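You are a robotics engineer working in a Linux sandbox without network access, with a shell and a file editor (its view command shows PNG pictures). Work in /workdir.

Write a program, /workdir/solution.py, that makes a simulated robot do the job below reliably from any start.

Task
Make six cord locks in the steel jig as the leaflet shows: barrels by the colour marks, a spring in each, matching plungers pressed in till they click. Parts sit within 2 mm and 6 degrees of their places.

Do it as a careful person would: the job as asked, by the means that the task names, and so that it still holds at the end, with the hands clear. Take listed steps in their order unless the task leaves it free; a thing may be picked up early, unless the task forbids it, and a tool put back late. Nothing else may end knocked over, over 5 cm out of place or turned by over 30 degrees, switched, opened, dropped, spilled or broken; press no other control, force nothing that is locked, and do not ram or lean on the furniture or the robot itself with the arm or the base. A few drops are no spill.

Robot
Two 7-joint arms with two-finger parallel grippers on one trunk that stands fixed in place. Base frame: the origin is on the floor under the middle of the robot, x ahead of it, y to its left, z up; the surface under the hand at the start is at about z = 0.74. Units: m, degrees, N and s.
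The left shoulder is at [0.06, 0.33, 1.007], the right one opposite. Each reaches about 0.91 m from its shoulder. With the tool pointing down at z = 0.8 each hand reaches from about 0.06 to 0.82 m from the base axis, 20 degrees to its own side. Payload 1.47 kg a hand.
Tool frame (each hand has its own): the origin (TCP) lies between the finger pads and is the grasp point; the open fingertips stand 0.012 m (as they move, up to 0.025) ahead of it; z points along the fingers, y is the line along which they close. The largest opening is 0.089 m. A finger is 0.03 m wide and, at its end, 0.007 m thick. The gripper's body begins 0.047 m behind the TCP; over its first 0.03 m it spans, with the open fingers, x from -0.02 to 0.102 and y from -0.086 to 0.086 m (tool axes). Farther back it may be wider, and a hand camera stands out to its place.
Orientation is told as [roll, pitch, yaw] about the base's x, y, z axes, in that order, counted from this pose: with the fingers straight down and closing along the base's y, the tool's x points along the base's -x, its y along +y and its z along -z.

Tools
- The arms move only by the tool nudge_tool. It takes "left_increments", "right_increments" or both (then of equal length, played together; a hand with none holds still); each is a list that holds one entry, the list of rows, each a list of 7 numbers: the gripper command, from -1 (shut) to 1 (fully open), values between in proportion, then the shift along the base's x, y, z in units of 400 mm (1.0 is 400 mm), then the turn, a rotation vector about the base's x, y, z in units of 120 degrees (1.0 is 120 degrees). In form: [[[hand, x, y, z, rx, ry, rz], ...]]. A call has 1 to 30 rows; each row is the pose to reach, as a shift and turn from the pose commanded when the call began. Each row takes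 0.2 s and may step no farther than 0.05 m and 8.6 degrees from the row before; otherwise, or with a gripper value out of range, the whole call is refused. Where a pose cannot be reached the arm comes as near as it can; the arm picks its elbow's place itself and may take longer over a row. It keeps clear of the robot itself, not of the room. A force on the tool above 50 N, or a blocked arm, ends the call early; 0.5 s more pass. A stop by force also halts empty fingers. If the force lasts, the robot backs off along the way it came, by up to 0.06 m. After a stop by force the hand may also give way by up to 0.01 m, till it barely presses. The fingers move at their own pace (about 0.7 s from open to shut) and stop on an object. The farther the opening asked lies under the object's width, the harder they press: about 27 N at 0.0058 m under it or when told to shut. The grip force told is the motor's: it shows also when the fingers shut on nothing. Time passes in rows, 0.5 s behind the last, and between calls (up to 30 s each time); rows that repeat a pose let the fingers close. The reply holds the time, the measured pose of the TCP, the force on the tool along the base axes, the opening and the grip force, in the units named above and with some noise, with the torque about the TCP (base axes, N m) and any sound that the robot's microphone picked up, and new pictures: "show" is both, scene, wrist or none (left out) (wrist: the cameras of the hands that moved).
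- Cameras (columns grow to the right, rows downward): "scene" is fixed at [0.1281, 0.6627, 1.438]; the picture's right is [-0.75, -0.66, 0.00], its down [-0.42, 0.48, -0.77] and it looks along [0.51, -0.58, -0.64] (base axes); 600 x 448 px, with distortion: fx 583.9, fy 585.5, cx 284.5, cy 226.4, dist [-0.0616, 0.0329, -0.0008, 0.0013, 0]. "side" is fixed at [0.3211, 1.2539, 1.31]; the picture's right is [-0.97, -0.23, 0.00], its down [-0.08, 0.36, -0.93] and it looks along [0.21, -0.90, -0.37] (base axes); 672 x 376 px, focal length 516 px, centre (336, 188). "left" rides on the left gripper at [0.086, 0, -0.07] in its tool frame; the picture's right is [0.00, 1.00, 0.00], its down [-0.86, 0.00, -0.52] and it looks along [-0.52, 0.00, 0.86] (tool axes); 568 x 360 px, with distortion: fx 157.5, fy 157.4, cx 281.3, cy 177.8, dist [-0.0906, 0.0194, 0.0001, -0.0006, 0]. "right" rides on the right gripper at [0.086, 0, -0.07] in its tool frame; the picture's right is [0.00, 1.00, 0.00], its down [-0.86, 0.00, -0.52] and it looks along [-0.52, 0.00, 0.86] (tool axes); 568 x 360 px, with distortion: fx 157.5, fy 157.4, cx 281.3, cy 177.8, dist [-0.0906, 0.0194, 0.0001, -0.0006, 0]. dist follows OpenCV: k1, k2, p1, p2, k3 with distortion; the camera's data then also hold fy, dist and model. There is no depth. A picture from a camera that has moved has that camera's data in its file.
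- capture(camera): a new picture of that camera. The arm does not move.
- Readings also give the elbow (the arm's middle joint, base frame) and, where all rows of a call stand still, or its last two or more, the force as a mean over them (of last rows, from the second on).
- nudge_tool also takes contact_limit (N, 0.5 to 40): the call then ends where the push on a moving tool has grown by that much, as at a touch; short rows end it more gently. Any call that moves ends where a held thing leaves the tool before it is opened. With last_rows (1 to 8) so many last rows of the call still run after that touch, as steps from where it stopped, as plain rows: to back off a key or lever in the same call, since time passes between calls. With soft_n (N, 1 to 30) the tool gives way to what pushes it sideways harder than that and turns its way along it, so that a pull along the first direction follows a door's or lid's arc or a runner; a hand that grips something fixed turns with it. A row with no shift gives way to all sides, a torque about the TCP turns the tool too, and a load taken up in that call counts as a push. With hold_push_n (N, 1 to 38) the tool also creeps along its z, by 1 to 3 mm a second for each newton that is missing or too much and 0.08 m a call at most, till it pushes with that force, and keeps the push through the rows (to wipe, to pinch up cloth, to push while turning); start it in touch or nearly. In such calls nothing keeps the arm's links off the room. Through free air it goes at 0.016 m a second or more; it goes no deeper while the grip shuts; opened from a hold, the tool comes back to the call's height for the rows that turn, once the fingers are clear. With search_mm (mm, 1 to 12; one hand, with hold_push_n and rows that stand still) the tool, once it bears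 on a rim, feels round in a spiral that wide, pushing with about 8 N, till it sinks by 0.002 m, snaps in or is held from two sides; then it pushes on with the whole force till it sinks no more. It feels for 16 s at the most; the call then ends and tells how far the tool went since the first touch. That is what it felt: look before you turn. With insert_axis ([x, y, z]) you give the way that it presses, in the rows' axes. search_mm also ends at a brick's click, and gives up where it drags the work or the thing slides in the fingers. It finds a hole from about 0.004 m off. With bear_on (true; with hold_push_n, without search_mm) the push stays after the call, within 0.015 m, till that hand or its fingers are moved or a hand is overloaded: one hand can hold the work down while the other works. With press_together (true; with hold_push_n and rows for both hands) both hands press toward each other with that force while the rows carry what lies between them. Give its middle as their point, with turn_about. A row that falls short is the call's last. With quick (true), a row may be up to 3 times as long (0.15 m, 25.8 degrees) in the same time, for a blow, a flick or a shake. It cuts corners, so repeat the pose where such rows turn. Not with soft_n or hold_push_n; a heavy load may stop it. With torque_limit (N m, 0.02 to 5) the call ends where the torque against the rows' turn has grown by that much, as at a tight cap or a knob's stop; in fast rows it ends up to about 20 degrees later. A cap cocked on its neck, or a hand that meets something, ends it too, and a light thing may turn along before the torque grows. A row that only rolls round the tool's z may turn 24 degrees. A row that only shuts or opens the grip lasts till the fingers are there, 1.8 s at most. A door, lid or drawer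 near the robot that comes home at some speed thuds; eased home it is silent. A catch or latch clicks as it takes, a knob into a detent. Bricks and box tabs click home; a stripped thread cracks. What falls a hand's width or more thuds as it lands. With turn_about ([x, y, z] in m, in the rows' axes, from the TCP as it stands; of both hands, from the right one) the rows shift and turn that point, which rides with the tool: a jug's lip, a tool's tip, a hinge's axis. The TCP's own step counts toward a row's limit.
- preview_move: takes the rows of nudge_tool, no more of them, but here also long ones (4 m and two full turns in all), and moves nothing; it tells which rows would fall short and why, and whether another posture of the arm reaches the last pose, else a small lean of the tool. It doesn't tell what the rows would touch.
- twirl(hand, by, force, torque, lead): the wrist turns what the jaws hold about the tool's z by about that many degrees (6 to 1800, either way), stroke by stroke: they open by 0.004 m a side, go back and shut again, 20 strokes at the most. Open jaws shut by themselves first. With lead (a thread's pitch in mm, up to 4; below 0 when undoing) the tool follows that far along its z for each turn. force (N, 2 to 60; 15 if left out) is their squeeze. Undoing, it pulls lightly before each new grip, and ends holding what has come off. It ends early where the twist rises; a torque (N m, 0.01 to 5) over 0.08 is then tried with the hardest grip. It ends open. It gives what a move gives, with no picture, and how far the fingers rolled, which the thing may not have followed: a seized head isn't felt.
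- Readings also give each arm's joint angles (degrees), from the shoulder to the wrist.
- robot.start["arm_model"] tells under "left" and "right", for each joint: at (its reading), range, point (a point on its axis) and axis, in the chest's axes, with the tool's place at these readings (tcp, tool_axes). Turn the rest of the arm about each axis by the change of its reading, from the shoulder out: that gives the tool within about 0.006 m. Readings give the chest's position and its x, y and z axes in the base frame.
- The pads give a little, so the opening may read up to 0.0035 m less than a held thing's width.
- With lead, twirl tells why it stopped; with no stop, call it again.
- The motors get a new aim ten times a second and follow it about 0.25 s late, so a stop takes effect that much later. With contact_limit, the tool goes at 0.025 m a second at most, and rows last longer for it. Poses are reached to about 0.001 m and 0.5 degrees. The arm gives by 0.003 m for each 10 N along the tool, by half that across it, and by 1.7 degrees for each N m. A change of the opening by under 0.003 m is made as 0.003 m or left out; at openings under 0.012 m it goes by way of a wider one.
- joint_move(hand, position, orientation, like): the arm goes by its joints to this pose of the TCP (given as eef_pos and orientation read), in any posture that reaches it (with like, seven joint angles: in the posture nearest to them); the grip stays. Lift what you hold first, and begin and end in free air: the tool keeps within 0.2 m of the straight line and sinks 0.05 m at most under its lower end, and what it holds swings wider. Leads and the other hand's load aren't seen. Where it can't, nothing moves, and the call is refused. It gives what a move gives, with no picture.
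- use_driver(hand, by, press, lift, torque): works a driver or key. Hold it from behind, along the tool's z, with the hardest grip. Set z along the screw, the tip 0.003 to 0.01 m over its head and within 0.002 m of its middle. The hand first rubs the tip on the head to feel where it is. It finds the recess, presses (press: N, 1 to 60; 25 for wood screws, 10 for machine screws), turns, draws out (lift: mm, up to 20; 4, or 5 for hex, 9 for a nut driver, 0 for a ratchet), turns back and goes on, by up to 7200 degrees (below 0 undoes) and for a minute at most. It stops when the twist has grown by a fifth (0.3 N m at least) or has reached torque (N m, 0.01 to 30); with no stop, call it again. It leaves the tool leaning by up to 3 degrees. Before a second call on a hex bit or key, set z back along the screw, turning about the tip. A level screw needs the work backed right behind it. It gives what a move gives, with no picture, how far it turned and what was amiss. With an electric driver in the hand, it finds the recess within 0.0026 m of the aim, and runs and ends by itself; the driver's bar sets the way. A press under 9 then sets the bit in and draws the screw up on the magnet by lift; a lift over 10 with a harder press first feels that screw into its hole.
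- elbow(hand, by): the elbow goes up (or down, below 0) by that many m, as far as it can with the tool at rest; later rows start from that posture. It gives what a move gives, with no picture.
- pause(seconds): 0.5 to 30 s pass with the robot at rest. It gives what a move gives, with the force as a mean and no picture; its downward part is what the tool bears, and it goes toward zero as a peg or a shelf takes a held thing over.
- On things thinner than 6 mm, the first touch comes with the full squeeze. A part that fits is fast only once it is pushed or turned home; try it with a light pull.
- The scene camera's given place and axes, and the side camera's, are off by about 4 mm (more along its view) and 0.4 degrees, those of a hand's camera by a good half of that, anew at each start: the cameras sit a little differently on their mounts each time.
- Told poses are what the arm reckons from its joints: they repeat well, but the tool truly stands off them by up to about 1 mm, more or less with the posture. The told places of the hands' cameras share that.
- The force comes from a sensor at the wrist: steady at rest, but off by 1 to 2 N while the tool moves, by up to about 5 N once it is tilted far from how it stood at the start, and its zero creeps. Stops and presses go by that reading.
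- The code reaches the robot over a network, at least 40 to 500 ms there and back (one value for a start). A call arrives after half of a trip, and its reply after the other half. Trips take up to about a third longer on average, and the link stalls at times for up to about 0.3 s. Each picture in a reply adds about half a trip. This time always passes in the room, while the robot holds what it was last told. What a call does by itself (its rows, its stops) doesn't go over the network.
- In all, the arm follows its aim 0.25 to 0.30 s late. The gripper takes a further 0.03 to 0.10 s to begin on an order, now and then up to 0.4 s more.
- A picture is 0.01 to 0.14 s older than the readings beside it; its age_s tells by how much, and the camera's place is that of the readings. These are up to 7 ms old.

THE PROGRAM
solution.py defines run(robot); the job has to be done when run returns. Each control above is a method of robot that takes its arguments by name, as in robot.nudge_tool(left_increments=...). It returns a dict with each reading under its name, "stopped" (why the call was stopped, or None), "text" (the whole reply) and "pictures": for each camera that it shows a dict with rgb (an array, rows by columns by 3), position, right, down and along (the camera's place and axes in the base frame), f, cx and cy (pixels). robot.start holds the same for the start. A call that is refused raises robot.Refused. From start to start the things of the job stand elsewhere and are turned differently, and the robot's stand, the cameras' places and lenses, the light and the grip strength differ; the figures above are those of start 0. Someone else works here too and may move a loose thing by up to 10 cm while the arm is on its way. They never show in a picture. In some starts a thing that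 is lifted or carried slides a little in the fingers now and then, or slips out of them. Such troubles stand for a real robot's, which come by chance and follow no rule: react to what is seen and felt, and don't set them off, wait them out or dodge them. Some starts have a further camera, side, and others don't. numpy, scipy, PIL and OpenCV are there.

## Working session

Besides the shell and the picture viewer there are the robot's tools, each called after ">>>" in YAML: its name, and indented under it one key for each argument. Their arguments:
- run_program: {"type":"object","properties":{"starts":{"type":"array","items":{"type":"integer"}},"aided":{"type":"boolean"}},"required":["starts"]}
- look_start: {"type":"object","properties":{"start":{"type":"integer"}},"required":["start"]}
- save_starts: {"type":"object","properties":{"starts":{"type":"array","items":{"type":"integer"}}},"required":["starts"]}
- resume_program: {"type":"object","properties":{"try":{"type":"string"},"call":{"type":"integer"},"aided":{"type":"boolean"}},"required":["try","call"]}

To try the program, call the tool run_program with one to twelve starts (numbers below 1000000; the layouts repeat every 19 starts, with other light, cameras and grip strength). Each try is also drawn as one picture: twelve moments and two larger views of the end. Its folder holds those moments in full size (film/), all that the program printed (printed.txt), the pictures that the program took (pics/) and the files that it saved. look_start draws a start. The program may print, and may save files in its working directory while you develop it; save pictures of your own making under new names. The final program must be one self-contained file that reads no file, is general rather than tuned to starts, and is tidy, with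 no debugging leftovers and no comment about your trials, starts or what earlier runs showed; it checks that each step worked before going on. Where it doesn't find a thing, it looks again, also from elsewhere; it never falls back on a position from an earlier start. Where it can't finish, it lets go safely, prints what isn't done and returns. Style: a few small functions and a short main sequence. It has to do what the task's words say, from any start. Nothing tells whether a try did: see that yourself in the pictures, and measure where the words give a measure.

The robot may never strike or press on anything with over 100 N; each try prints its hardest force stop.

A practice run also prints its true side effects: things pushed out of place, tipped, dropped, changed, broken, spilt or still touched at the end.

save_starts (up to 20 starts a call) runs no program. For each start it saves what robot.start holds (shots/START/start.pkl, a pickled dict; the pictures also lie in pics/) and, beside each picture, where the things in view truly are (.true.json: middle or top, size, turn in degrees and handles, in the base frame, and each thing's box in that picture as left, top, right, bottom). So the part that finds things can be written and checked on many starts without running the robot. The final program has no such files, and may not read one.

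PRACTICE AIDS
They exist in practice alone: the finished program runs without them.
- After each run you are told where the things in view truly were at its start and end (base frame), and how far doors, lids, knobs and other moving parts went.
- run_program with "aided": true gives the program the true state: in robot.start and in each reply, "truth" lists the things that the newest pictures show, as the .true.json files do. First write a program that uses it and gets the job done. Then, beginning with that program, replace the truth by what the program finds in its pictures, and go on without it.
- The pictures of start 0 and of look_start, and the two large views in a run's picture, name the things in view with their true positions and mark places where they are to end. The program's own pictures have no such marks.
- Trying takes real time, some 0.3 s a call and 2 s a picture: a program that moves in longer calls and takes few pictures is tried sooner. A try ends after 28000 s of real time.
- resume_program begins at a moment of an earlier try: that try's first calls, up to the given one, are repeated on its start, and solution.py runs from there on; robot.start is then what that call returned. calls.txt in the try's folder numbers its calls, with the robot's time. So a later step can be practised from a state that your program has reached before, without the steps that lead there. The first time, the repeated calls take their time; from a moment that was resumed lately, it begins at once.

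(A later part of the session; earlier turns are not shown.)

>>> run_program:
  starts: [76,77,78,79,80,81,82,83,84,85,86,87]

```text
start 76: the program ran to its end; ended at 765 s after 487 calls; force stops 0; side effects: none; picture: runs/041_start76/film.png
truly, at the start (base frame, m): steel lock jig middle [0.699, 0.16, 0.75], turned 102.0 degrees; red flat barrel middle [0.619, 0.361, 0.755], turned -143.0 degrees; large lock spring middle [0.525, 0.015, 0.749], turned -101.0 degrees; blue flat barrel middle [0.703, 0.478, 0.755], turned -97.0 degrees; large lock spring middle [0.622, -0.064, 0.756], turned -41.0 degrees; yellow flat barrel middle [0.593, 0.429, 0.755], turned -163.0 degrees; large lock spring middle [0.534, -0.153, 0.749], turned -164.0 degrees; blue flat barrel middle [0.689, 0.335, 0.755], turned -23.0 degrees; large lock spring middle [0.621, -0.126, 0.756], turned 59.0 degrees; yellow flat barrel middle [0.684, 0.431, 0.755], turned -71.0 degrees; large lock spring middle [0.626, -0.236, 0.749], turned -40.0 degrees; red flat barrel middle [0.573, 0.275, 0.755], turned 110.0 degrees; large lock spring middle [0.538, -0.115, 0.749], turned -96.0 degrees; red flat plunger middle [0.721, -0.111, 0.761], turned -91.0 degrees; blue flat plunger middle [0.676, -0.053, 0.761], turned -91.0 degrees; yellow flat plunger middle [0.882, -0.132, 0.748], turned -152.0 degrees
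truly, at the end (base frame, m): steel lock jig middle [0.699, 0.16, 0.75], turned 102.0 degrees; red flat barrel middle [0.671, 0.266, 0.765], turned -78.0 degrees; large lock spring middle [0.715, 0.051, 0.761], turned -72.0 degrees; blue flat barrel middle [0.689, 0.18, 0.765], turned 102.0 degrees; yellow flat barrel middle [0.68, 0.223, 0.765], turned 102.0 degrees; large lock spring middle [0.69, 0.18, 0.761], turned -103.0 degrees; blue flat barrel middle [0.707, 0.094, 0.765], turned -78.0 degrees; yellow flat barrel middle [0.698, 0.137, 0.765], turned -78.0 degrees; red flat barrel middle [0.715, 0.051, 0.765], turned 102.0 degrees; large lock spring middle [0.697, 0.137, 0.761], turned -24.0 degrees; red flat plunger middle [0.671, 0.266, 0.785], turned -78.0 degrees; blue flat plunger middle [0.707, 0.094, 0.785], turned -79.0 degrees; yellow flat plunger middle [0.68, 0.223, 0.785], turned 102.0 degrees; blue flat plunger middle [0.689, 0.18, 0.785], turned -79.0 degrees; yellow flat plunger middle [0.698, 0.137, 0.785], turned -78.0 degrees; red flat plunger middle [0.715, 0.051, 0.785], turned -79.0 degrees
Trouble: the barrel isn't where it seemed to be
6 of 6 cord locks are made.

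start 77: the program ran to its end; ended at 985 s after 515 calls; force stops 0; side effects: none; picture: runs/041_start77/film.png
truly, at the start (base frame, m): steel lock jig middle [0.626, 0.221, 0.75], turned 36.0 degrees; red flat barrel middle [0.618, 0.455, 0.755], turned -110.0 degrees; large lock spring middle [0.574, 0.032, 0.756], turned -91.0 degrees; blue flat barrel middle [0.573, 0.455, 0.755], turned 150.0 degrees; large lock spring middle [0.574, 0.001, 0.756], turned -41.0 degrees; yellow flat barrel middle [0.396, 0.381, 0.755], turned -86.0 degrees; large lock spring middle [0.573, -0.03, 0.756], turned 9.0 degrees; blue flat barrel middle [0.687, 0.442, 0.755], turned -75.0 degrees; large lock spring middle [0.43, -0.082, 0.749], turned 97.0 degrees; yellow flat barrel middle [0.806, 0.455, 0.755], turned 173.0 degrees; large lock spring middle [0.573, -0.092, 0.756], turned 109.0 degrees; red flat barrel middle [0.577, 0.393, 0.755], turned 71.0 degrees; large lock spring middle [0.505, -0.191, 0.749], turned 143.0 degrees; red flat plunger middle [0.673, -0.047, 0.761], turned -91.0 degrees; blue flat plunger middle [0.628, 0.012, 0.761], turned -91.0 degrees; yellow flat plunger middle [0.798, -0.182, 0.748], turned -9.0 degrees
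truly, at the end (base frame, m): steel lock jig middle [0.626, 0.221, 0.75], turned 36.0 degrees; red flat barrel middle [0.712, 0.29, 0.765], turned -144.0 degrees; blue flat barrel middle [0.641, 0.239, 0.765], turned -144.0 degrees; yellow flat barrel middle [0.605, 0.213, 0.765], turned -144.0 degrees; blue flat barrel middle [0.569, 0.187, 0.765], turned -144.0 degrees; large lock spring middle [0.641, 0.239, 0.761], turned 64.0 degrees; yellow flat barrel middle [0.677, 0.265, 0.765], turned -144.0 degrees; red flat barrel middle [0.533, 0.162, 0.765], turned 35.0 degrees; large lock spring middle [0.677, 0.265, 0.761], turned 142.0 degrees; red flat plunger middle [0.533, 0.162, 0.785], turned -145.0 degrees; blue flat plunger middle [0.569, 0.187, 0.785], turned -145.0 degrees; yellow flat plunger middle [0.677, 0.265, 0.785], turned 36.0 degrees; blue flat plunger middle [0.641, 0.239, 0.785], turned -144.0 degrees; yellow flat plunger middle [0.605, 0.213, 0.785], turned -144.0 degrees; red flat plunger middle [0.712, 0.29, 0.785], turned -144.0 degrees; orange back stop middle [0.545, -0.495, 0.746], turned -10.0 degrees
6 of 6 cord locks are made.

start 78: the program ran to its end; ended at 1051 s after 586 calls; force stops 0; side effects: none; picture: runs/041_start78/film.png
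truly, at the start (base frame, m): steel lock jig middle [0.606, 0.165, 0.75], turned 151.0 degrees; red flat barrel middle [0.623, 0.347, 0.755], turned -141.0 degrees; large lock spring middle [0.686, -0.03, 0.749], turned -179.0 degrees; blue flat barrel middle [0.567, 0.376, 0.755], turned -91.0 degrees; large lock spring middle [0.473, 0.008, 0.749], turned -175.0 degrees; yellow flat barrel middle [0.503, 0.399, 0.755], turned 119.0 degrees; large lock spring middle [0.463, -0.127, 0.749], turned 93.0 degrees; blue flat barrel middle [0.683, 0.305, 0.755], turned -24.0 degrees; large lock spring middle [0.37, -0.079, 0.749], turned -72.0 degrees; yellow flat barrel middle [0.708, 0.465, 0.755], turned 129.0 degrees; large lock spring middle [0.401, -0.14, 0.749], turned -7.0 degrees; red flat barrel middle [0.572, 0.318, 0.755], turned -97.0 degrees; large lock spring middle [0.385, -0.252, 0.749], turned 36.0 degrees; red flat plunger middle [0.668, -0.155, 0.761], turned -90.0 degrees; blue flat plunger middle [0.622, -0.097, 0.761], turned -90.0 degrees; yellow flat plunger middle [0.727, -0.311, 0.748], turned 180.0 degrees
truly, at the end (base frame, m): steel lock jig middle [0.606, 0.165, 0.75], turned 151.0 degrees; red flat barrel middle [0.507, 0.213, 0.765], turned -29.0 degrees; blue flat barrel middle [0.584, 0.171, 0.765], turned -29.0 degrees; large lock spring middle [0.701, 0.107, 0.761], turned -80.0 degrees; yellow flat barrel middle [0.623, 0.149, 0.765], turned 151.0 degrees; blue flat barrel middle [0.661, 0.128, 0.765], turned -29.0 degrees; yellow flat barrel middle [0.546, 0.192, 0.765], turned 151.0 degrees; large lock spring middle [0.545, 0.192, 0.761], turned 91.0 degrees; red flat barrel middle [0.7, 0.107, 0.765], turned -29.0 degrees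; red flat plunger middle [0.7, 0.107, 0.785], turned -29.0 degrees; blue flat plunger middle [0.661, 0.128, 0.785], turned -29.0 degrees; yellow flat plunger middle [0.546, 0.192, 0.785], turned -29.0 degrees; blue flat plunger middle [0.584, 0.171, 0.785], turned -28.0 degrees; yellow flat plunger middle [0.623, 0.149, 0.785], turned -29.0 degrees; red flat plunger middle [0.507, 0.213, 0.785], turned 151.0 degrees; orange back stop middle [0.545, -0.545, 0.746], turned -10.0 degrees
Trouble: the move was stopped: stopped in row 9 (left hand): the held thing left the tool; the commanded pose is now the measured one
Trouble: the move was stopped: stopped in row 10 (left hand): the held thing left the tool; the commanded pose is now the measured one
6 of 6 cord locks are made.

start 79: the program ran to its end; ended at 768 s after 426 calls; force stops 0; side effects: none; picture: runs/041_start79/film.png
truly, at the start (base frame, m): steel lock jig middle [0.561, 0.261, 0.75], turned -5.0 degrees; red flat barrel middle [0.562, 0.386, 0.755], turned -84.0 degrees; large lock spring middle [0.601, 0.148, 0.749], turned -58.0 degrees; blue flat barrel middle [0.613, 0.537, 0.755], turned 25.0 degrees; large lock spring middle [0.489, 0.071, 0.749], turned 70.0 degrees; yellow flat barrel middle [0.498, 0.38, 0.755], turned 67.0 degrees; large lock spring middle [0.348, -0.021, 0.749], turned -156.0 degrees; blue flat barrel middle [0.624, 0.346, 0.755], turned -23.0 degrees; large lock spring middle [0.391, 0.04, 0.749], turned 41.0 degrees; yellow flat barrel middle [0.623, 0.39, 0.755], turned -129.0 degrees; large lock spring middle [0.553, -0.197, 0.756], turned 111.0 degrees; red flat barrel middle [0.578, 0.334, 0.755], turned 10.0 degrees; large lock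 spring middle [0.357, -0.144, 0.749], turned -34.0 degrees; red flat plunger middle [0.652, -0.149, 0.761], turned -89.0 degrees; blue flat plunger middle [0.606, -0.092, 0.761], turned -89.0 degrees; yellow flat plunger middle [0.653, -0.207, 0.761], turned -89.0 degrees
truly, at the end (base frame, m): steel lock jig middle [0.561, 0.261, 0.75], turned -5.0 degrees; red flat barrel middle [0.671, 0.258, 0.765], turned 175.0 degrees; large lock spring middle [0.453, 0.276, 0.761], turned -138.0 degrees; blue flat barrel middle [0.584, 0.265, 0.765], turned -5.0 degrees; yellow flat barrel middle [0.54, 0.269, 0.765], turned -5.0 degrees; large lock spring middle [0.583, 0.265, 0.761], turned 159.0 degrees; blue flat barrel middle [0.496, 0.273, 0.765], turned -5.0 degrees; large lock spring middle [0.539, 0.269, 0.761], turned -23.0 degrees; yellow flat barrel middle [0.628, 0.262, 0.765], turned 175.0 degrees; red flat barrel middle [0.452, 0.276, 0.765], turned -5.0 degrees; red flat plunger middle [0.452, 0.276, 0.785], turned -5.0 degrees; blue flat plunger middle [0.496, 0.273, 0.785], turned -5.0 degrees; yellow flat plunger middle [0.628, 0.262, 0.785], turned -5.0 degrees; blue flat plunger middle [0.584, 0.265, 0.785], turned -5.0 degrees; yellow flat plunger middle [0.54, 0.269, 0.785], turned -5.0 degrees; red flat plunger middle [0.671, 0.258, 0.785], turned 175.0 degrees
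6 of 6 cord locks are made.

start 80: the program ran to its end; ended at 1156 s after 643 calls; force stops 0; side effects: none; picture: runs/041_start80/film.png
truly, at the start (base frame, m): steel lock jig middle [0.641, 0.059, 0.75], turned -19.0 degrees; red flat barrel middle [0.441, 0.272, 0.755], turned 161.0 degrees; large lock spring middle [0.428, -0.013, 0.749], turned 12.0 degrees; blue flat barrel middle [0.682, 0.463, 0.755], turned -102.0 degrees; large lock spring middle [0.506, -0.094, 0.749], turned 143.0 degrees; yellow flat barrel middle [0.682, 0.397, 0.755], turned 143.0 degrees; large lock spring middle [0.517, -0.13, 0.749], turned -56.0 degrees; blue flat barrel middle [0.608, 0.22, 0.755], turned 122.0 degrees; yellow flat barrel middle [0.735, 0.437, 0.755], turned 22.0 degrees; large lock spring middle [0.658, -0.287, 0.749], turned 163.0 degrees; red flat barrel middle [0.742, 0.334, 0.755], turned -164.0 degrees; large lock spring middle [0.519, -0.241, 0.749], turned -100.0 degrees; red flat plunger middle [0.787, -0.169, 0.748], turned 89.0 degrees; blue flat plunger middle [0.672, -0.097, 0.761], turned -90.0 degrees; yellow flat plunger middle [0.875, -0.277, 0.748], turned -129.0 degrees; blue flat plunger middle [0.568, -0.303, 0.748], turned 127.0 degrees
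truly, at the end (base frame, m): steel lock jig middle [0.641, 0.059, 0.75], turned -19.0 degrees; red flat barrel middle [0.539, 0.1, 0.765], turned 161.0 degrees; large lock spring middle [0.581, 0.087, 0.761], turned -62.0 degrees; blue flat barrel middle [0.664, 0.058, 0.765], turned 161.0 degrees; large lock spring middle [0.538, 0.1, 0.761], turned 177.0 degrees; yellow flat barrel middle [0.622, 0.072, 0.765], turned 161.0 degrees; large lock spring middle [0.622, 0.071, 0.761], turned -1.0 degrees; blue flat barrel middle [0.581, 0.087, 0.765], turned 161.0 degrees; yellow flat barrel middle [0.705, 0.043, 0.765], turned -19.0 degrees; large lock spring middle [0.746, 0.028, 0.761], turned -130.0 degrees; red flat barrel middle [0.746, 0.029, 0.765], turned 161.0 degrees; large lock spring middle [0.704, 0.044, 0.761], turned -124.0 degrees; red flat plunger middle [0.746, 0.029, 0.785], turned 161.0 degrees; blue flat plunger middle [0.581, 0.087, 0.785], turned -19.0 degrees; yellow flat plunger middle [0.705, 0.043, 0.785], turned -19.0 degrees; blue flat plunger middle [0.664, 0.058, 0.785], turned 161.0 degrees
Trouble: the move was stopped: stopped in row 4 (left hand): the held thing left the tool; the commanded pose is now the measured one
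Trouble: the hand fell short of its aim
6 of 6 cord locks are made.

start 81: the program ran to its end; ended at 1067 s after 573 calls; force stops 0; side effects: none; picture: runs/041_start81/film.png
truly, at the start (base frame, m): steel lock jig middle [0.568, 0.143, 0.75], turned 174.0 degrees; red flat barrel middle [0.393, 0.188, 0.755], turned 124.0 degrees; large lock spring middle [0.39, 0.05, 0.749], turned 86.0 degrees; blue flat barrel middle [0.616, 0.387, 0.755], turned 143.0 degrees; large lock spring middle [0.518, -0.058, 0.756], turned -40.0 degrees; yellow flat barrel middle [0.43, 0.273, 0.755], turned 112.0 degrees; large lock spring middle [0.518, -0.089, 0.756], turned 10.0 degrees; blue flat barrel middle [0.659, 0.325, 0.755], turned -5.0 degrees; large lock spring middle [0.518, -0.12, 0.756], turned 60.0 degrees; yellow flat barrel middle [0.485, 0.482, 0.755], turned -126.0 degrees; large lock spring middle [0.378, -0.201, 0.749], turned 122.0 degrees; red flat barrel middle [0.667, 0.236, 0.755], turned -112.0 degrees; large lock spring middle [0.324, -0.119, 0.749], turned -118.0 degrees; red flat plunger middle [0.665, -0.23, 0.748], turned 132.0 degrees; blue flat plunger middle [0.572, -0.047, 0.761], turned -90.0 degrees; yellow flat plunger middle [0.723, -0.135, 0.748], turned -69.0 degrees
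truly, at the end (base frame, m): steel lock jig middle [0.568, 0.143, 0.75], turned 174.0 degrees; red flat barrel middle [0.458, 0.148, 0.765], turned 174.0 degrees; large lock spring middle [0.677, 0.125, 0.761], turned 46.0 degrees; blue flat barrel middle [0.546, 0.139, 0.765], turned -6.0 degrees; yellow flat barrel middle [0.59, 0.135, 0.765], turned -6.0 degrees; blue flat barrel middle [0.633, 0.13, 0.765], turned -6.0 degrees; yellow flat barrel middle [0.502, 0.144, 0.765], turned 174.0 degrees; red flat barrel middle [0.677, 0.126, 0.765], turned 174.0 degrees; large lock spring middle [0.546, 0.139, 0.761], turned -78.0 degrees; red flat plunger middle [0.458, 0.148, 0.785], turned 174.0 degrees; blue flat plunger middle [0.633, 0.13, 0.785], turned -6.0 degrees; yellow flat plunger middle [0.502, 0.144, 0.785], turned -5.0 degrees; blue flat plunger middle [0.546, 0.139, 0.785], turned -6.0 degrees; yellow flat plunger middle [0.59, 0.135, 0.785], turned -6.0 degrees; red flat plunger middle [0.677, 0.126, 0.785], turned -5.0 degrees; orange back stop middle [0.495, -0.495, 0.746], turned -10.0 degrees
Trouble: the move was stopped: stopped in row 9 (left hand): the held thing left the tool; the commanded pose is now the measured one
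6 of 6 cord locks are made.

start 82: the program ran to its end; ended at 889 s after 473 calls; force stops 0; side effects: none; picture: runs/041_start82/film.png
truly, at the start (base frame, m): steel lock jig middle [0.605, 0.12, 0.75], turned -90.0 degrees; red flat barrel middle [0.533, 0.154, 0.755], turned 174.0 degrees; large lock spring middle [0.481, 0.002, 0.749], turned -121.0 degrees; blue flat barrel middle [0.6, 0.368, 0.755], turned -69.0 degrees; large lock spring middle [0.443, 0.009, 0.749], turned -4.0 degrees; yellow flat barrel middle [0.386, 0.338, 0.755], turned 137.0 degrees; large lock spring middle [0.568, -0.139, 0.756], turned 10.0 degrees; blue flat barrel middle [0.762, 0.335, 0.755], turned -38.0 degrees; large lock spring middle [0.407, -0.114, 0.749], turned 81.0 degrees; yellow flat barrel middle [0.653, 0.423, 0.755], turned -140.0 degrees; large lock spring middle [0.578, -0.28, 0.749], turned -104.0 degrees; red flat barrel middle [0.537, 0.333, 0.755], turned -171.0 degrees; large lock spring middle [0.501, -0.306, 0.749], turned 40.0 degrees; red flat plunger middle [0.668, -0.155, 0.761], turned -90.0 degrees; blue flat plunger middle [0.622, -0.097, 0.761], turned -90.0 degrees; yellow flat plunger middle [0.788, -0.295, 0.748], turned -121.0 degrees
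truly, at the end (base frame, m): steel lock jig middle [0.605, 0.12, 0.75], turned -90.0 degrees; red flat barrel middle [0.611, 0.23, 0.765], turned -90.0 degrees; blue flat barrel middle [0.611, 0.186, 0.765], turned -90.0 degrees; yellow flat barrel middle [0.611, 0.054, 0.765], turned 90.0 degrees; blue flat barrel middle [0.611, 0.098, 0.765], turned -90.0 degrees; yellow flat barrel middle [0.611, 0.142, 0.765], turned 90.0 degrees; red flat barrel middle [0.611, 0.01, 0.765], turned 90.0 degrees; red flat plunger middle [0.611, 0.23, 0.785], turned -90.0 degrees; blue flat plunger middle [0.611, 0.186, 0.785], turned -90.0 degrees; yellow flat plunger middle [0.611, 0.054, 0.785], turned -90.0 degrees; blue flat plunger middle [0.611, 0.098, 0.785], turned -90.0 degrees; yellow flat plunger middle [0.611, 0.142, 0.785], turned -90.0 degrees; red flat plunger middle [0.611, 0.01, 0.785], turned -90.0 degrees; orange back stop middle [0.545, -0.545, 0.746], turned -10.0 degrees; silver stripper plate middle [0.58, -0.418, 0.758], turned -87.0 degrees; purple pack middle [0.563, 0.57, 0.75], turned 1.0 degrees
6 of 6 cord locks are made.

start 83: the program ran to its end; ended at 766 s after 448 calls; force stops 0; side effects: none; picture: runs/041_start83/film.png
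truly, at the start (base frame, m): steel lock jig middle [0.679, 0.085, 0.75], turned -46.0 degrees; red flat barrel middle [0.605, 0.288, 0.755], turned -50.0 degrees; large lock spring middle [0.431, 0.027, 0.749], turned -56.0 degrees; blue flat barrel middle [0.789, 0.37, 0.755], turned -147.0 degrees; large lock spring middle [0.443, -0.034, 0.749], turned -3.0 degrees; yellow flat barrel middle [0.583, 0.42, 0.755], turned -9.0 degrees; large lock spring middle [0.538, -0.157, 0.749], turned 99.0 degrees; blue flat barrel middle [0.611, 0.238, 0.755], turned -67.0 degrees; large lock spring middle [0.549, -0.111, 0.749], turned 149.0 degrees; yellow flat barrel middle [0.668, 0.349, 0.755], turned 2.0 degrees; large lock spring middle [0.458, -0.2, 0.749], turned -111.0 degrees; red flat barrel middle [0.533, 0.25, 0.755], turned -77.0 degrees; large lock spring middle [0.51, -0.158, 0.749], turned -110.0 degrees; red flat plunger middle [0.718, -0.155, 0.761], turned -90.0 degrees; blue flat plunger middle [0.672, -0.097, 0.761], turned -90.0 degrees; yellow flat plunger middle [0.718, -0.213, 0.761], turned -90.0 degrees
truly, at the end (base frame, m): steel lock jig middle [0.679, 0.085, 0.75], turned -46.0 degrees; red flat barrel middle [0.608, 0.169, 0.765], turned -46.0 degrees; large lock spring middle [0.637, 0.137, 0.761], turned 26.0 degrees; blue flat barrel middle [0.699, 0.073, 0.765], turned 134.0 degrees; large lock spring middle [0.668, 0.106, 0.761], turned 95.0 degrees; yellow flat barrel middle [0.729, 0.042, 0.765], turned -46.0 degrees; blue flat barrel middle [0.638, 0.137, 0.765], turned -46.0 degrees; yellow flat barrel middle [0.668, 0.106, 0.765], turned -46.0 degrees; red flat barrel middle [0.759, 0.009, 0.765], turned -47.0 degrees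; red flat plunger middle [0.759, 0.009, 0.785], turned -47.0 degrees; blue flat plunger middle [0.638, 0.137, 0.785], turned -46.0 degrees; yellow flat plunger middle [0.729, 0.042, 0.785], turned -46.0 degrees; blue flat plunger middle [0.699, 0.073, 0.785], turned -47.0 degrees; yellow flat plunger middle [0.668, 0.106, 0.785], turned -46.0 degrees; red flat plunger middle [0.608, 0.169, 0.785], turned -46.0 degrees; orange back stop middle [0.595, -0.545, 0.746], turned -10.0 degrees
6 of 6 cord locks are made.

start 84: the program ran to its end; ended at 773 s after 471 calls; force stops 0; side effects: none; picture: runs/041_start84/film.png
truly, at the start (base frame, m): steel lock jig middle [0.555, 0.17, 0.75], turned -90.0 degrees; red flat barrel middle [0.485, 0.298, 0.755], turned -110.0 degrees; large lock spring middle [0.436, 0.068, 0.749], turned 94.0 degrees; blue flat barrel middle [0.658, 0.433, 0.755], turned 174.0 degrees; large lock spring middle [0.518, -0.058, 0.756], turned -40.0 degrees; yellow flat barrel middle [0.589, 0.54, 0.755], turned 177.0 degrees; large lock spring middle [0.469, -0.073, 0.749], turned -40.0 degrees; blue flat barrel middle [0.778, 0.343, 0.755], turned -138.0 degrees; large lock spring middle [0.518, -0.12, 0.756], turned 60.0 degrees; yellow flat barrel middle [0.686, 0.487, 0.755], turned 77.0 degrees; large lock spring middle [0.401, -0.059, 0.749], turned -140.0 degrees; red flat barrel middle [0.635, 0.336, 0.755], turned 180.0 degrees; large lock spring middle [0.462, -0.107, 0.749], turned -76.0 degrees; red flat plunger middle [0.665, -0.053, 0.748], turned 26.0 degrees; blue flat plunger middle [0.572, -0.047, 0.761], turned -90.0 degrees; yellow flat plunger middle [0.733, -0.2, 0.748], turned -48.0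 degrees
truly, at the end (base frame, m): steel lock jig middle [0.555, 0.17, 0.75], turned -90.0 degrees; red flat barrel middle [0.561, 0.28, 0.765], turned -90.0 degrees; large lock spring middle [0.562, 0.28, 0.761], turned 135.0 degrees; blue flat barrel middle [0.561, 0.236, 0.765], turned 90.0 degrees; yellow flat barrel middle [0.56, 0.104, 0.765], turned 90.0 degrees; blue flat barrel middle [0.561, 0.148, 0.765], turned 90.0 degrees; yellow flat barrel middle [0.561, 0.192, 0.765], turned -90.0 degrees; large lock spring middle [0.561, 0.148, 0.761], turned -107.0 degrees; red flat barrel middle [0.561, 0.06, 0.765], turned 90.0 degrees; red flat plunger middle [0.561, 0.06, 0.785], turned -90.0 degrees; blue flat plunger middle [0.561, 0.236, 0.785], turned -90.0 degrees; yellow flat plunger middle [0.56, 0.104, 0.785], turned -89.0 degrees; blue flat plunger middle [0.561, 0.148, 0.785], turned -90.0 degrees; yellow flat plunger middle [0.561, 0.192, 0.785], turned -90.0 degrees; red flat plunger middle [0.561, 0.28, 0.785], turned -90.0 degrees; orange back stop middle [0.495, -0.495, 0.746], turned -10.0 degrees
6 of 6 cord locks are made.

start 85: the program ran to its end; ended at 1662 s after 832 calls; force stops 0; side effects: none; picture: runs/041_start85/film.png
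truly, at the start (base frame, m): steel lock jig middle [0.694, 0.153, 0.75], turned -110.0 degrees; red flat barrel middle [0.561, 0.334, 0.755], turned -54.0 degrees; large lock spring middle [0.513, 0.041, 0.749], turned 0.0 degrees; blue flat barrel middle [0.676, 0.488, 0.755], turned -32.0 degrees; large lock spring middle [0.576, 0.008, 0.749], turned -166.0 degrees; yellow flat barrel middle [0.531, 0.395, 0.755], turned 9.0 degrees; large lock spring middle [0.543, -0.07, 0.749], turned 10.0 degrees; blue flat barrel middle [0.671, 0.443, 0.755], turned -114.0 degrees; large lock spring middle [0.647, -0.134, 0.756], turned 66.0 degrees; yellow flat barrel middle [0.784, 0.385, 0.755], turned 161.0 degrees; large lock spring middle [0.514, -0.15, 0.749], turned -105.0 degrees; red flat barrel middle [0.632, 0.337, 0.755], turned 20.0 degrees; large lock spring middle [0.586, -0.166, 0.749], turned 139.0 degrees; red flat plunger middle [0.744, -0.107, 0.761], turned -84.0 degrees; blue flat plunger middle [0.692, -0.055, 0.761], turned -84.0 degrees; yellow flat plunger middle [0.751, -0.165, 0.761], turned -84.0 degrees
truly, at the end (base frame, m): steel lock jig middle [0.694, 0.153, 0.75], turned -110.0 degrees; red flat barrel middle [0.663, 0.048, 0.765], turned -109.0 degrees; large lock spring middle [0.663, 0.047, 0.761], turned -153.0 degrees; blue flat barrel middle [0.692, 0.131, 0.765], turned 70.0 degrees; large lock spring middle [0.738, 0.254, 0.761], turned -155.0 degrees; yellow flat barrel middle [0.678, 0.089, 0.765], turned -110.0 degrees; blue flat barrel middle [0.722, 0.213, 0.765], turned 70.0 degrees; yellow flat barrel middle [0.707, 0.172, 0.765], turned -110.0 degrees; large lock spring middle [0.678, 0.089, 0.761], turned -80.0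 degrees; red flat barrel middle [0.737, 0.255, 0.765], turned 70.0 degrees; red flat plunger middle [0.663, 0.048, 0.785], turned -108.0 degrees; blue flat plunger middle [0.722, 0.213, 0.785], turned -107.0 degrees; yellow flat plunger middle [0.678, 0.089, 0.785], turned -110.0 degrees; blue flat plunger middle [0.692, 0.131, 0.785], turned 69.0 degrees; yellow flat plunger middle [0.707, 0.172, 0.785], turned 70.0 degrees; red flat plunger middle [0.737, 0.255, 0.785], turned 70.0 degrees
Trouble: the spring has jammed in pocket 2
Trouble: the hand fell short of its aim
Trouble: the hand fell short of its aim
Trouble: the hand fell short of its aim
Trouble: row 1 steps farther than a row can; nothing moved
Trouble: the plunger stops 10.1 mm short of its seat
Trouble: the plunger isn't where it seemed to be
Trouble: the hand fell short of its aim
6 of 6 cord locks are made.

start 86: the program ran to its end; ended at 1728 s after 847 calls; force stops 0; side effects: none; picture: runs/041_start86/film.png
truly, at the start (base frame, m): steel lock jig middle [0.665, 0.196, 0.75], turned -6.0 degrees; red flat barrel middle [0.506, 0.284, 0.755], turned 179.0 degrees; large lock spring middle [0.668, 0.125, 0.749], turned 135.0 degrees; blue flat barrel middle [0.661, 0.542, 0.755], turned 75.0 degrees; large lock spring middle [0.509, 0.117, 0.749], turned 55.0 degrees; yellow flat barrel middle [0.625, 0.418, 0.755], turned 178.0 degrees; large lock spring middle [0.618, -0.039, 0.756], turned 10.0 degrees; blue flat barrel middle [0.802, 0.385, 0.755], turned -62.0 degrees; large lock spring middle [0.618, -0.07, 0.756], turned 60.0 degrees; yellow flat barrel middle [0.705, 0.352, 0.755], turned -76.0 degrees; large lock spring middle [0.469, -0.016, 0.749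], turned 170.0 degrees; red flat barrel middle [0.535, 0.33, 0.755], turned 36.0 degrees; large lock spring middle [0.543, -0.12, 0.749], turned 55.0 degrees; red flat plunger middle [0.852, 0.04, 0.748], turned -123.0 degrees; blue flat plunger middle [0.662, 0.091, 0.748], turned -5.0 degrees; yellow flat plunger middle [0.8, -0.125, 0.748], turned -114.0 degrees
truly, at the end (base frame, m): steel lock jig middle [0.665, 0.196, 0.75], turned -6.0 degrees; red flat barrel middle [0.556, 0.214, 0.765], turned 174.0 degrees; large lock spring middle [0.776, 0.191, 0.761], turned -77.0 degrees; blue flat barrel middle [0.688, 0.2, 0.765], turned -6.0 degrees; large lock spring middle [0.556, 0.214, 0.761], turned 153.0 degrees; yellow flat barrel middle [0.732, 0.195, 0.765], turned 174.0 degrees; large lock spring middle [0.6, 0.208, 0.761], turned -16.0 degrees; blue flat barrel middle [0.6, 0.209, 0.765], turned 174.0 degrees; large lock spring middle [0.644, 0.204, 0.761], turned -7.0 degrees; yellow flat barrel middle [0.644, 0.204, 0.765], turned 174.0 degrees; large lock spring middle [0.688, 0.2, 0.761], turned 97.0 degrees; red flat barrel middle [0.775, 0.19, 0.765], turned -6.0 degrees; large lock spring middle [0.732, 0.195, 0.761], turned 9.0 degrees; red flat plunger middle [0.556, 0.214, 0.785], turned 174.0 degrees; blue flat plunger middle [0.688, 0.2, 0.785], turned -5.0 degrees; yellow flat plunger middle [0.732, 0.195, 0.785], turned -5.0 degrees
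Trouble: the move was stopped: stopped in row 9 (left hand): the held thing left the tool; the commanded pose is now the measured one
Trouble: the spring has jammed in pocket 2
Trouble: the spring isn't where it seemed to be
Trouble: the move was stopped: stopped in row 8 (left hand): the held thing left the tool; the commanded pose is now the measured one
Trouble: the fingers met something on the way down to the spring
6 of 6 cord locks are made.

start 87: the program ran to its end; ended at 1012 s after 503 calls; force stops 0; side effects: none; picture: runs/041_start87/film.png
truly, at the start (base frame, m): steel lock jig middle [0.551, 0.088, 0.75], turned 173.0 degrees; red flat barrel middle [0.53, 0.271, 0.755], turned 109.0 degrees; large lock spring middle [0.467, -0.006, 0.749], turned -111.0 degrees; blue flat barrel middle [0.487, 0.326, 0.755], turned 168.0 degrees; large lock spring middle [0.353, 0.022, 0.749], turned 69.0 degrees; yellow flat barrel middle [0.556, 0.442, 0.755], turned -101.0 degrees; large lock spring middle [0.565, -0.144, 0.756], turned 25.0 degrees; blue flat barrel middle [0.699, 0.302, 0.755], turned 23.0 degrees; large lock spring middle [0.395, -0.071, 0.749], turned 28.0 degrees; yellow flat barrel middle [0.674, 0.43, 0.755], turned 118.0 degrees; large lock spring middle [0.401, -0.128, 0.749], turned 155.0 degrees; red flat barrel middle [0.447, 0.269, 0.755], turned 45.0 degrees; large lock spring middle [0.484, -0.242, 0.749], turned 176.0 degrees; red flat plunger middle [0.666, -0.134, 0.761], turned -75.0 degrees; blue flat plunger middle [0.606, -0.089, 0.761], turned -75.0 degrees; yellow flat plunger middle [0.681, -0.19, 0.761], turned -75.0 degrees
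truly, at the end (base frame, m): steel lock jig middle [0.551, 0.088, 0.75], turned 173.0 degrees; red flat barrel middle [0.659, 0.068, 0.765], turned 173.0 degrees; large lock spring middle [0.659, 0.069, 0.761], turned 180.0 degrees; blue flat barrel middle [0.616, 0.073, 0.765], turned 173.0 degrees; large lock spring middle [0.617, 0.073, 0.761], turned 7.0 degrees; yellow flat barrel middle [0.572, 0.079, 0.765], turned 173.0 degrees; blue flat barrel middle [0.529, 0.085, 0.765], turned -7.0 degrees; large lock spring middle [0.572, 0.079, 0.761], turned 67.0 degrees; yellow flat barrel middle [0.485, 0.091, 0.765], turned 173.0 degrees; red flat barrel middle [0.442, 0.096, 0.765], turned -7.0 degrees; red flat plunger middle [0.659, 0.068, 0.785], turned -7.0 degrees; blue flat plunger middle [0.616, 0.073, 0.785], turned -8.0 degrees; yellow flat plunger middle [0.485, 0.091, 0.785], turned -7.0 degrees; blue flat plunger middle [0.529, 0.085, 0.785], turned -7.0 degrees; yellow flat plunger middle [0.572, 0.079, 0.785], turned 173.0 degrees; red flat plunger middle [0.442, 0.096, 0.785], turned -7.0 degrees
Trouble: the plunger stops 5.7 mm short of its seat
6 of 6 cord locks are made.
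```

```bash
cd /workdir; sed -n 330,690p solution.py
```

```text
def edges(view, model, pose, reach):
    """Outline points, their directions and where the picture has each edge, within reach pixels."""
    found, steps = [], np.linspace(-reach, reach, 13)
    for solid, colour in model:
        points, normals = rim(view, solid, pose)
        pixels = view.project(apply(pose, points))
        probes = pixels[:, None] + normals[:, None] * steps[:, None]
        colours, labels = sample(view.rgb, probes), sample(view.label, probes, cv2.INTER_NEAREST)
        inside, outside = colours[:, :2].mean(1), colours[:, -2:].mean(1)
        contrast = ((inside - outside) ** 2).sum(1) + 1e-6
        share = ((colours - outside[:, None]) * (inside - outside)[:, None]).sum(2) / contrast[:, None]
        offset = (share.clip(0, 1).mean(1) - 0.5) * 13 * (steps[1] - steps[0])
        good = (labels[:, 0] == colour) & (labels[:, -1] != colour) & (contrast > 20 ** 2)
        good &= sample(view.open, probes, cv2.INTER_NEAREST).all(1)
        found.append(np.c_[points, normals, (pixels * normals).sum(1) + offset][good])
    return np.vstack(found)


def moved(pose, change):
    return frame(Rotation.from_rotvec(change[3:], degrees=True).as_matrix() @ pose[:3, :3], pose[:3, 3] + change[:3] * MM)


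def refine(views, model, pose, give, reaches=(4, 3, 2.5, 2.5)):
    """Move a model till its outline meets the edges in the views; also count the edge points that agree.

    give says how freely it may shift (mm) and turn about x, y and z.
    """
    change, misses = np.zeros(6), np.zeros(0)
    for reach in reaches:
        seen = [(view, edges(view, model, moved(pose, change), reach)) for view in views]

        def misfit(trial):
            now = moved(pose, trial)
            return np.concatenate([(view.project(apply(now, e[:, :3])) * e[:, 3:5]).sum(1) - e[:, 5] for view, e in seen])

        start, first = change, misfit(change)
        slope = np.column_stack([(misfit(start + 0.01 * unit) - first) / 0.01 for unit in np.eye(6)])
        misses, prior = first, np.diag(1 / np.square(give))
        for _ in range(4):
            weighted = slope.T / (1 + (5 * misses / reach) ** 2)
            change = start - np.linalg.solve(weighted @ slope + prior, weighted @ first + prior @ start)
            misses = first + slope @ (change - start)
    return moved(pose, change), int((abs(misses) < 0.7).sum())


def mount_error(views):
    """How the camera sits on the hand against its supposed place, from the outlines of the fingertips."""
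    _, tool, width = views[0].shot
    hand, tip, gap = np.linalg.inv(views[0].pose) @ tool, reach_of_tips(width) / MM - 1, width / MM / 2
    model = [(apply(hand, box((-15, 15), (side * gap, side * (gap + 7.3)), (tip - 16, tip))), DARK) for side in (1, -1)]
    plain = [copy(view) for view in views]
    for view in plain:
        view.pose, view.open = np.eye(4), np.ones_like(view.open)
        view.label = np.uint8(np.where(view.rgb.max(2) < 95, DARK, OTHER))
    return np.linalg.inv(refine(plain, model, np.eye(4), (2.5, 2.5, 2.5, 0.25, 0.25, 0.25), (8, 5, 3, 2.5, 2.5))[0])


# ---------------------------------------------------------------- the table as seen from above

CELL, CORNER, CELLS = 2 * MM, np.array([0.1, -0.66]), (480, 740)
CELL_GRID = np.stack(np.indices(CELLS)[::-1], -1)


def cell_of(points):
    """Map pixels (column, row) of points; rows run along x."""
    return ((np.asarray(points)[..., :2] - CORNER) / CELL)[..., ::-1]


def point_of(cells, height):
    places = np.asarray(cells)[..., ::-1] * CELL + CORNER
    return np.concatenate([places, np.full(places.shape[:-1] + (1,), height)], -1)


def lookup(chart, points):
    cells = np.rint(cell_of(points)).astype(int)
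    return chart[cells[..., 1].clip(0, CELLS[0] - 1), cells[..., 0].clip(0, CELLS[1] - 1)]


def footprint(solid):
    return fill(np.zeros(CELLS, np.uint8), cell_of(solid)) > 0


def fused(views, height, hidden=()):
    """For each cell at this height, the share of the views that show each colour class there."""
    points = point_of(CELL_GRID, height).astype(np.float32)
    votes = np.zeros(CELLS + (8,), np.float32)
    for view in views:
        steep = (view.eye[2] - height) / np.linalg.norm(points - view.eye, axis=2)
        near = np.nonzero(steep > 0.5)
        pixels = np.rint(view.project(points[near])).astype(int)
        shown = np.pad(view.without(hidden, 3).open, 1)
        columns, rows = (pixels + 1).clip(0, np.array(shown.shape[::-1]) - 1).T
        votes[near + (np.pad(view.label, 1)[rows, columns],)] += shown[rows, columns] * steep[near] ** 4
    return votes / (votes.sum(2, keepdims=True) + 1e-6)


def patches(mask, smallest, largest, height):
    """The middles of the patches whose area, in square mm, lies between the two."""
    _, _, stats, middles = cv2.connectedComponentsWithStats(np.uint8(mask))
    areas = stats[1:, cv2.CC_STAT_AREA] * (CELL / MM) ** 2
    return point_of(middles[1:][(areas >= smallest) & (areas <= largest)], height)


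def find_jig(views):
    """The jig's pose and the colours of its marks: six coloured patches in a row on a pale bar."""
    share = fused(views, JIG_TOP)
    colours = share[..., list(COLOURS)]
    marks = np.array([mark.mean(0) for mark in MARKS])
    steel = box(range(-132, 133, 44), (-19, 6, 24), [0])
    beside = np.vstack([box(range(-110, 111, 44), (-45, 45), [0]), box((-152, 152), (-20, 20), [0])])
    tests = [(colours.max(2), marks, 1), (share[..., PALE] + share[..., WIRE], steel, 1), (share[..., PALE], beside, -1)]
    seeds = patches(colours.max(2) > 0.5, 100, 600, JIG_TOP)
    best, pose = 1.2, None
    for yaw in np.arange(0, 360, 1.5) if len(seeds) else ():
        axes = turn("z", yaw)
        origins = (seeds[:, None] - marks @ axes.T).reshape(-1, 1, 3)
        scores = sum(sign * lookup(chart, origins + spots @ axes.T).mean(1) for chart, spots, sign in tests)
        if scores.max() > best:
            best, pose = scores.max(), frame(axes, origins[scores.argmax(), 0])
    if pose is None:
        return None
    return Jig(pose, [list(COLOURS)[lookup(colours, apply(pose, mark * 0.5 + mark.mean(0) * 0.5)).sum(0).argmax()]
                      for mark in MARKS]).seen_in(views, (6, 4, 3, 2.5))


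@dataclass(eq=False)
class Jig:
    pose: np.ndarray
    colours: list

    def seen_in(self, views, reaches=(4, 3, 2.5, 2.5)):
        """The jig as these views show it, or None if its marks aren't where they were."""
        pose, agreed = refine(views, list(zip(MARKS, self.colours)), self.pose, (8, 8, 1.5, 0.2, 0.2, 4), reaches)
        level = frame(turn("z", bearing(pose[:, 0])), (*pose[:2, 3], JIG_TOP))
        return Jig(level, self.colours) if agreed > 40 else None

    def pocket(self, index):
        return apply(self.pose, POCKETS[index])


def find_board(views):
    """The black board as a list of one solid, or of none."""
    dark = binary_fill_holes(fused(views, BOARD_TOP)[..., DARK] > 0.5)
    outlines = cv2.findContours(np.uint8(opened(dark, disc(4))), cv2.RETR_EXTERNAL, cv2.CHAIN_APPROX_SIMPLE)[0]
    for outline in outlines:
        rectangle = cv2.minAreaRect(outline)
        if np.allclose(np.sort(rectangle[1]) * CELL, BOARD_SIZE, rtol=0.15):
            return [np.vstack([point_of(cv2.boxPoints(rectangle), height) for height in (TABLE, BOARD_TOP)])]
    return []


def opened(mask, shape):
    return cv2.morphologyEx(cv2.morphologyEx(np.uint8(mask), cv2.MORPH_CLOSE, disc(1)), cv2.MORPH_OPEN, shape) > 0


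def clutter(views, known):
    """Heights of whatever else stands on the table: low things, and leaflets that lean back."""
    share = fused(views, TABLE + 5 * MM, known)
    past_edge = np.maximum.accumulate(opened(share[..., GREEN] > 0.5, disc(2)))
    taken = opened((share.sum(2) > 0.5) & (share[..., GREEN] < 0.2) & past_edge, disc(2))
    pale = taken & (share[..., PALE] + share[..., WIRE] > 0.4) & (point_of(CELL_GRID, 0)[..., 0] > 0.71)
    ramp = np.cumsum(np.maximum.accumulate(opened(pale, np.ones((5, 25)))), 0) * CELL * 1.9
    return np.float32(TABLE + np.select([ramp > 0, taken, ~past_edge], [np.minimum(ramp + 3 * MM, 0.3), 34 * MM, -0.1]))


def bulk(heights, radius):
    """The cells that lie off the table, or in things so wide that a disc of this many cells fits them."""
    return opened(abs(heights - TABLE) > MM, disc(radius))


# ---------------------------------------------------------------- telling parts

PATCH = 45


class Patch:
    """What a view shows round a point, flattened onto the level of that point at 1 mm a pixel."""

    def __init__(self, view, point, colour):
        self.eye, self.point = view.eye, point
        steps = np.arange(-PATCH, PATCH + 1) * MM
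        points = point + np.stack([*np.meshgrid(steps, steps), np.zeros((len(steps),) * 2)], -1)
        pixels = view.project(points)
        self.shown = sample(view.open, pixels, cv2.INTER_NEAREST).astype(np.float32)
        self.colour = sample(np.float32(view.label == colour), pixels) * self.shown
        rivals = grown(np.isin(view.label, [c for c in COLOURS if c != colour]), 3 * (colour == WIRE))
        self.clear = self.shown * (1 - 0.8 * sample(np.float32(rivals), pixels))
        self.evidence = 2 * self.colour - self.clear

    def drawn(self, solids, inset=0.4):
        canvas = np.zeros(self.shown.shape, np.uint8)
        for solid in solids:
            flat = self.eye + (solid - self.eye) * ((self.point[2] - self.eye[2]) / (solid[:, 2:] - self.eye[2]))
            flat = (flat - self.point)[:, :2] / MM + PATCH
            fill(canvas, flat - inset * np.sign(flat - flat.mean(0)))
        return canvas

    def fit(self, part):
        """How well the part's outline holds the colour, which ends a little inside the true edge."""
        return max((self.evidence * self.drawn(part.solids, inset)).sum() for inset in (0.4, 0.9, 1.4, 1.9))

    def overlap(self, part):
        """Areas that the part's outline and its colour have in common and cover together; the share that is shown."""
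        drawn = self.drawn(part.solids)
        together = np.maximum(self.colour, drawn * self.clear) * grown(drawn, 5)
        return (self.colour * drawn).sum(), together.sum(), (self.shown * drawn).sum() / (drawn.sum() + 1)


def hollowness(view, barrel):
    """How far a view bears out a barrel's openings: their area times their darkness against their rims."""
    total, sight = 0, (view.eye - barrel.place) @ barrel.pose[:3, :3] / np.linalg.norm(view.eye - barrel.place)
    for middle, outward, outline, area in OPENINGS:
        rims = outline * (1 + 2.2 * MM / np.linalg.norm(outline, axis=1, keepdims=True))
        inner, outer = (np.median(view.colours(apply(barrel.pose, middle + ring)).max(-1)) + 10 for ring in (0.4 * outline, rims))
        total += area * (sight @ outward) * (np.log(outer / inner) - 0.25) * (sight @ outward > 0.15)
    return total


def guesses(colour, point, floors):
    """Every way in which a part of this colour can rest at the point."""
    for kind, floor in product([SPRING] if colour == WIRE else [BARREL, PLUNGER], floors):
        surface = {SLOT_FLOOR: BOARD_TOP, POCKET_FLOOR: JIG_TOP}.get(floor, floor)
        if surface > floor and (kind is BARREL) != (floor == POCKET_FLOOR):
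            continue
        for rest in kind.rests[:1] if surface > floor else kind.rests[floor == BOARD_TOP:]:
            standing = abs(rest[2, 2]) > 0.9
            period = {BARREL: (180, 180), SPRING: (180, 15), PLUNGER: (360, 180)}[kind][int(standing)]
            for yaw in range(0, period, 15):
                yield Part(kind, colour, resting(kind, turn("z", yaw) @ rest, point, floor), surface)


def candidates(views, flats, colour, point, floors, search=10):
    """The few guesses whose outlines fit best, each moved to where it does so; barrels both ways round."""
    scored, chosen = [], {}
    for part in guesses(colour, point, floors):
        fit = sum(cv2.matchTemplate(flat.evidence, np.float32(flat.drawn(part.solids)[search:-search, search:-search]),
                                    cv2.TM_CCORR) for flat in flats)
        _, score, _, shift = cv2.minMaxLoc(fit)
        scored.append((score, replace(part, pose=shifted(part.pose, np.append(np.subtract(shift, search), 0) * MM))))
    for _, part in sorted(scored, key=lambda entry: -entry[0]):
        chosen.setdefault((part.kind, round(part.place[2] / MM)), part)
    if colour == WIRE:
        return list(chosen.values())[:1]
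    parts = [replace(part, pose=refine(views, part.model, part.pose, (3, 3, 0.3, 0.1, 0.1, 8), (3, 2.5, 2.5))[0])
             for part in list(chosen.values())[:4]]
    return parts + [part.reversed for part in parts if part.kind is BARREL]


def identify(views, colour, point, floors, expected=None):
    """The part that best explains the colour near a point, in doubt the expected one; None if no view shows the point."""
    def merit(part):
        alike = expected is not None and part.kind is expected.kind
        return (sum(flat.fit(part) for flat in flats) + sum(hollowness(view, part) for view in views if part.kind is BARREL)
                + (alike and 30 + 18 * part.pose[:3, 2] @ expected.pose[:3, 2]))

    views = sorted((view for view in views if view.slant(point) < 58 and view.read(point[None])[1]),
                   key=lambda view: view.slant(point))[:3]
    if not views:
        return None
    flats = [Patch(view, np.append(point[:2], TABLE + 15 * MM), colour) for view in views]
    part = max(candidates(views, flats, colour, point, floors), key=merit)
    common, together, shown = np.transpose([flat.overlap(part) for flat in flats])
    return replace(part, quality=common.sum() / (together.sum() + 1) * min(shown.max() + 0.1, 1))


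def likely(part):
    return part is not None and part.quality > (0.5 if part.kind is SPRING else 0.62)


def convincing(part):
    return likely(part) and (part.kind is SPRING or part.surface == JIG_TOP or part.quality > 0.75)


def find_parts(views, colours, floors_at, hidden, barred):
    """The loose parts of these colours that the views show outside the barred cells, the surest first."""
    shares = [(height, fused(views, height, hidden)) for height in (TABLE + 16 * MM, TABLE + 6 * MM, TABLE + 28 * MM)]
    found, parts = [], []
    for colour, (height, share) in product(colours, shares):
        least, most, level = (20, 500, 0.5) if colour == WIRE else (100, 2500, 0.6)
        for point in patches(share[..., colour] > level, least, most, height):
            if not lookup(barred, point) and all(apart(part.place, point) > 5 * MM for part in found):
                found += filter(likely, [identify(views, colour, point, floors_at(point))])
    for part in sorted(found, key=lambda part: -part.quality):
        if all(apart(part.place, other.place) > (11 if part.kind is SPRING else 17) * MM for other in parts):
            parts.append(part)
    return parts


def contents(view, pose, colour, expected):
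    """What a view from above shows in the pocket with this pose, in doubt what is expected there."""
    wall, bore = prism(22, 14, [20], 3), box((-6, -3, 0, 3, 6), (-2, 0, 2), [20])
    if (view.read(apply(pose, wall))[0] == colour).mean() < 0.3:
        return EMPTY
    inner, outer = (view.colours(apply(pose, points)) for points in (bore, wall))
    if (view.read(apply(pose, bore))[0] == colour).all() and inner.mean() > 0.85 * outer.mean():
        return WITH_PLUNGER
    peak, inside, ring, beside = wire_in(view, pose, np.median(outer, 0))
    if peak > 60 and ring - beside < 0.46 * peak:
        return JAMMED
    return WITH_SPRING if ring - inside > (0 if expected >= WITH_SPRING else 3) else WITH_BARREL


def wire_in(view, pose, paint):
    """The grey that wire adds to a bore's paint: at its peak, and inside, on and beside the best ring.

    A seated spring shows as a ring, a jammed one as a streak, and the empty seat as a dull disc.
    """
    def grey(points):
        colours = view.colours(apply(pose, points))
        return (colours.min(-1) * paint.max() - colours.max(-1) * paint.min()) / (np.ptp(paint) + 1)

    circle = np.array([turn("z", angle)[:, 0] for angle in range(-15, 345, 15)]) * MM
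    middles = lattice((-2.5, 2.5), (-2, 2), (10, 10), 0.5)[::2, None]
    inside, ring, outside = (grey(middles + radius * circle) for radius in (1.5, 4.3, 7.3))
    inside, ring, beside = inside.mean(1), ring.mean(1), np.maximum(outside[:, :3].mean(1), outside[:, 12:15].mean(1))
    best = (ring - beside).argmax()
    return np.percentile(grey(lattice((-9.5, 9.5), (-5.5, 5.5), (10, 10), 0.5)), 97), inside[best], ring[best], beside[best]


def lean_of(view, pose, lock):
    """Where and how far the colour of the parts in a pocket sticks out of their upright outline."""
    grid = lattice((-22, 22), (-14, 14), (20, 20), 0.7)
    outline = np.uint8(view.covered([solid for part in lock for solid in part.solids]))
    due = sample(outline, view.project(apply(pose, grid)), cv2.INTER_NEAREST) > 0
    shown = view.read(apply(pose, grid))[0] == lock[0].colour
    low, high = np.percentile(grid[shown], (2, 98), 0) - np.percentile(grid[due], (2, 98), 0)
    return pose[:3, :3] @ (low.clip(max=0) + high.clip(min=0))


# ---------------------------------------------------------------- the arms

OPEN, CRUISE = 0.0888, 0.856
POSTURE, UNWOUND = np.array([[0, 10, 0, 110, 0, 80, 0], [0, -30, 0, 120, 0, 30, 0]], float)


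class Trouble(Exception):
    """A step did not go as planned."""


class Arm:
    def __init__(self, robot, side):
        self.robot, self.side, self.sign = robot, side, 1 if side == "left" else -1
        self.shoulder = np.array([0.06, 0.33 * self.sign, 1.007])
        self.home = np.array([0.38, 0.47 * self.sign, 0.96, 0, 0])
        self.reply, self.opening, self.mount, self.clicked = robot.start, OPEN, np.eye(4), False
        self.load, self.tilt = None, 0   # the held part in the tool's frame, and the tilt at which it was taken
        self.straighten()

    def linkage(self, angles):
        """How the tool moves when the joints turn from their first readings to these."""
        model, motion = self.robot.start["arm_model"][self.side], np.eye(4)
        pivots = np.add(model["point"], self.robot.start["chest position"])
        for pivot, axis, change in zip(pivots, np.array(model["axis"]), np.subtract(angles, model["at"])):
            axes = Rotation.from_rotvec(axis * change, degrees=True).as_matrix()
            motion = motion @ frame(axes, pivot - axes @ pivot)
        return motion

    def swing(self, pose, like):
        """Bring the tool to a pose by the joints, in the posture that is nearest to this one."""
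```

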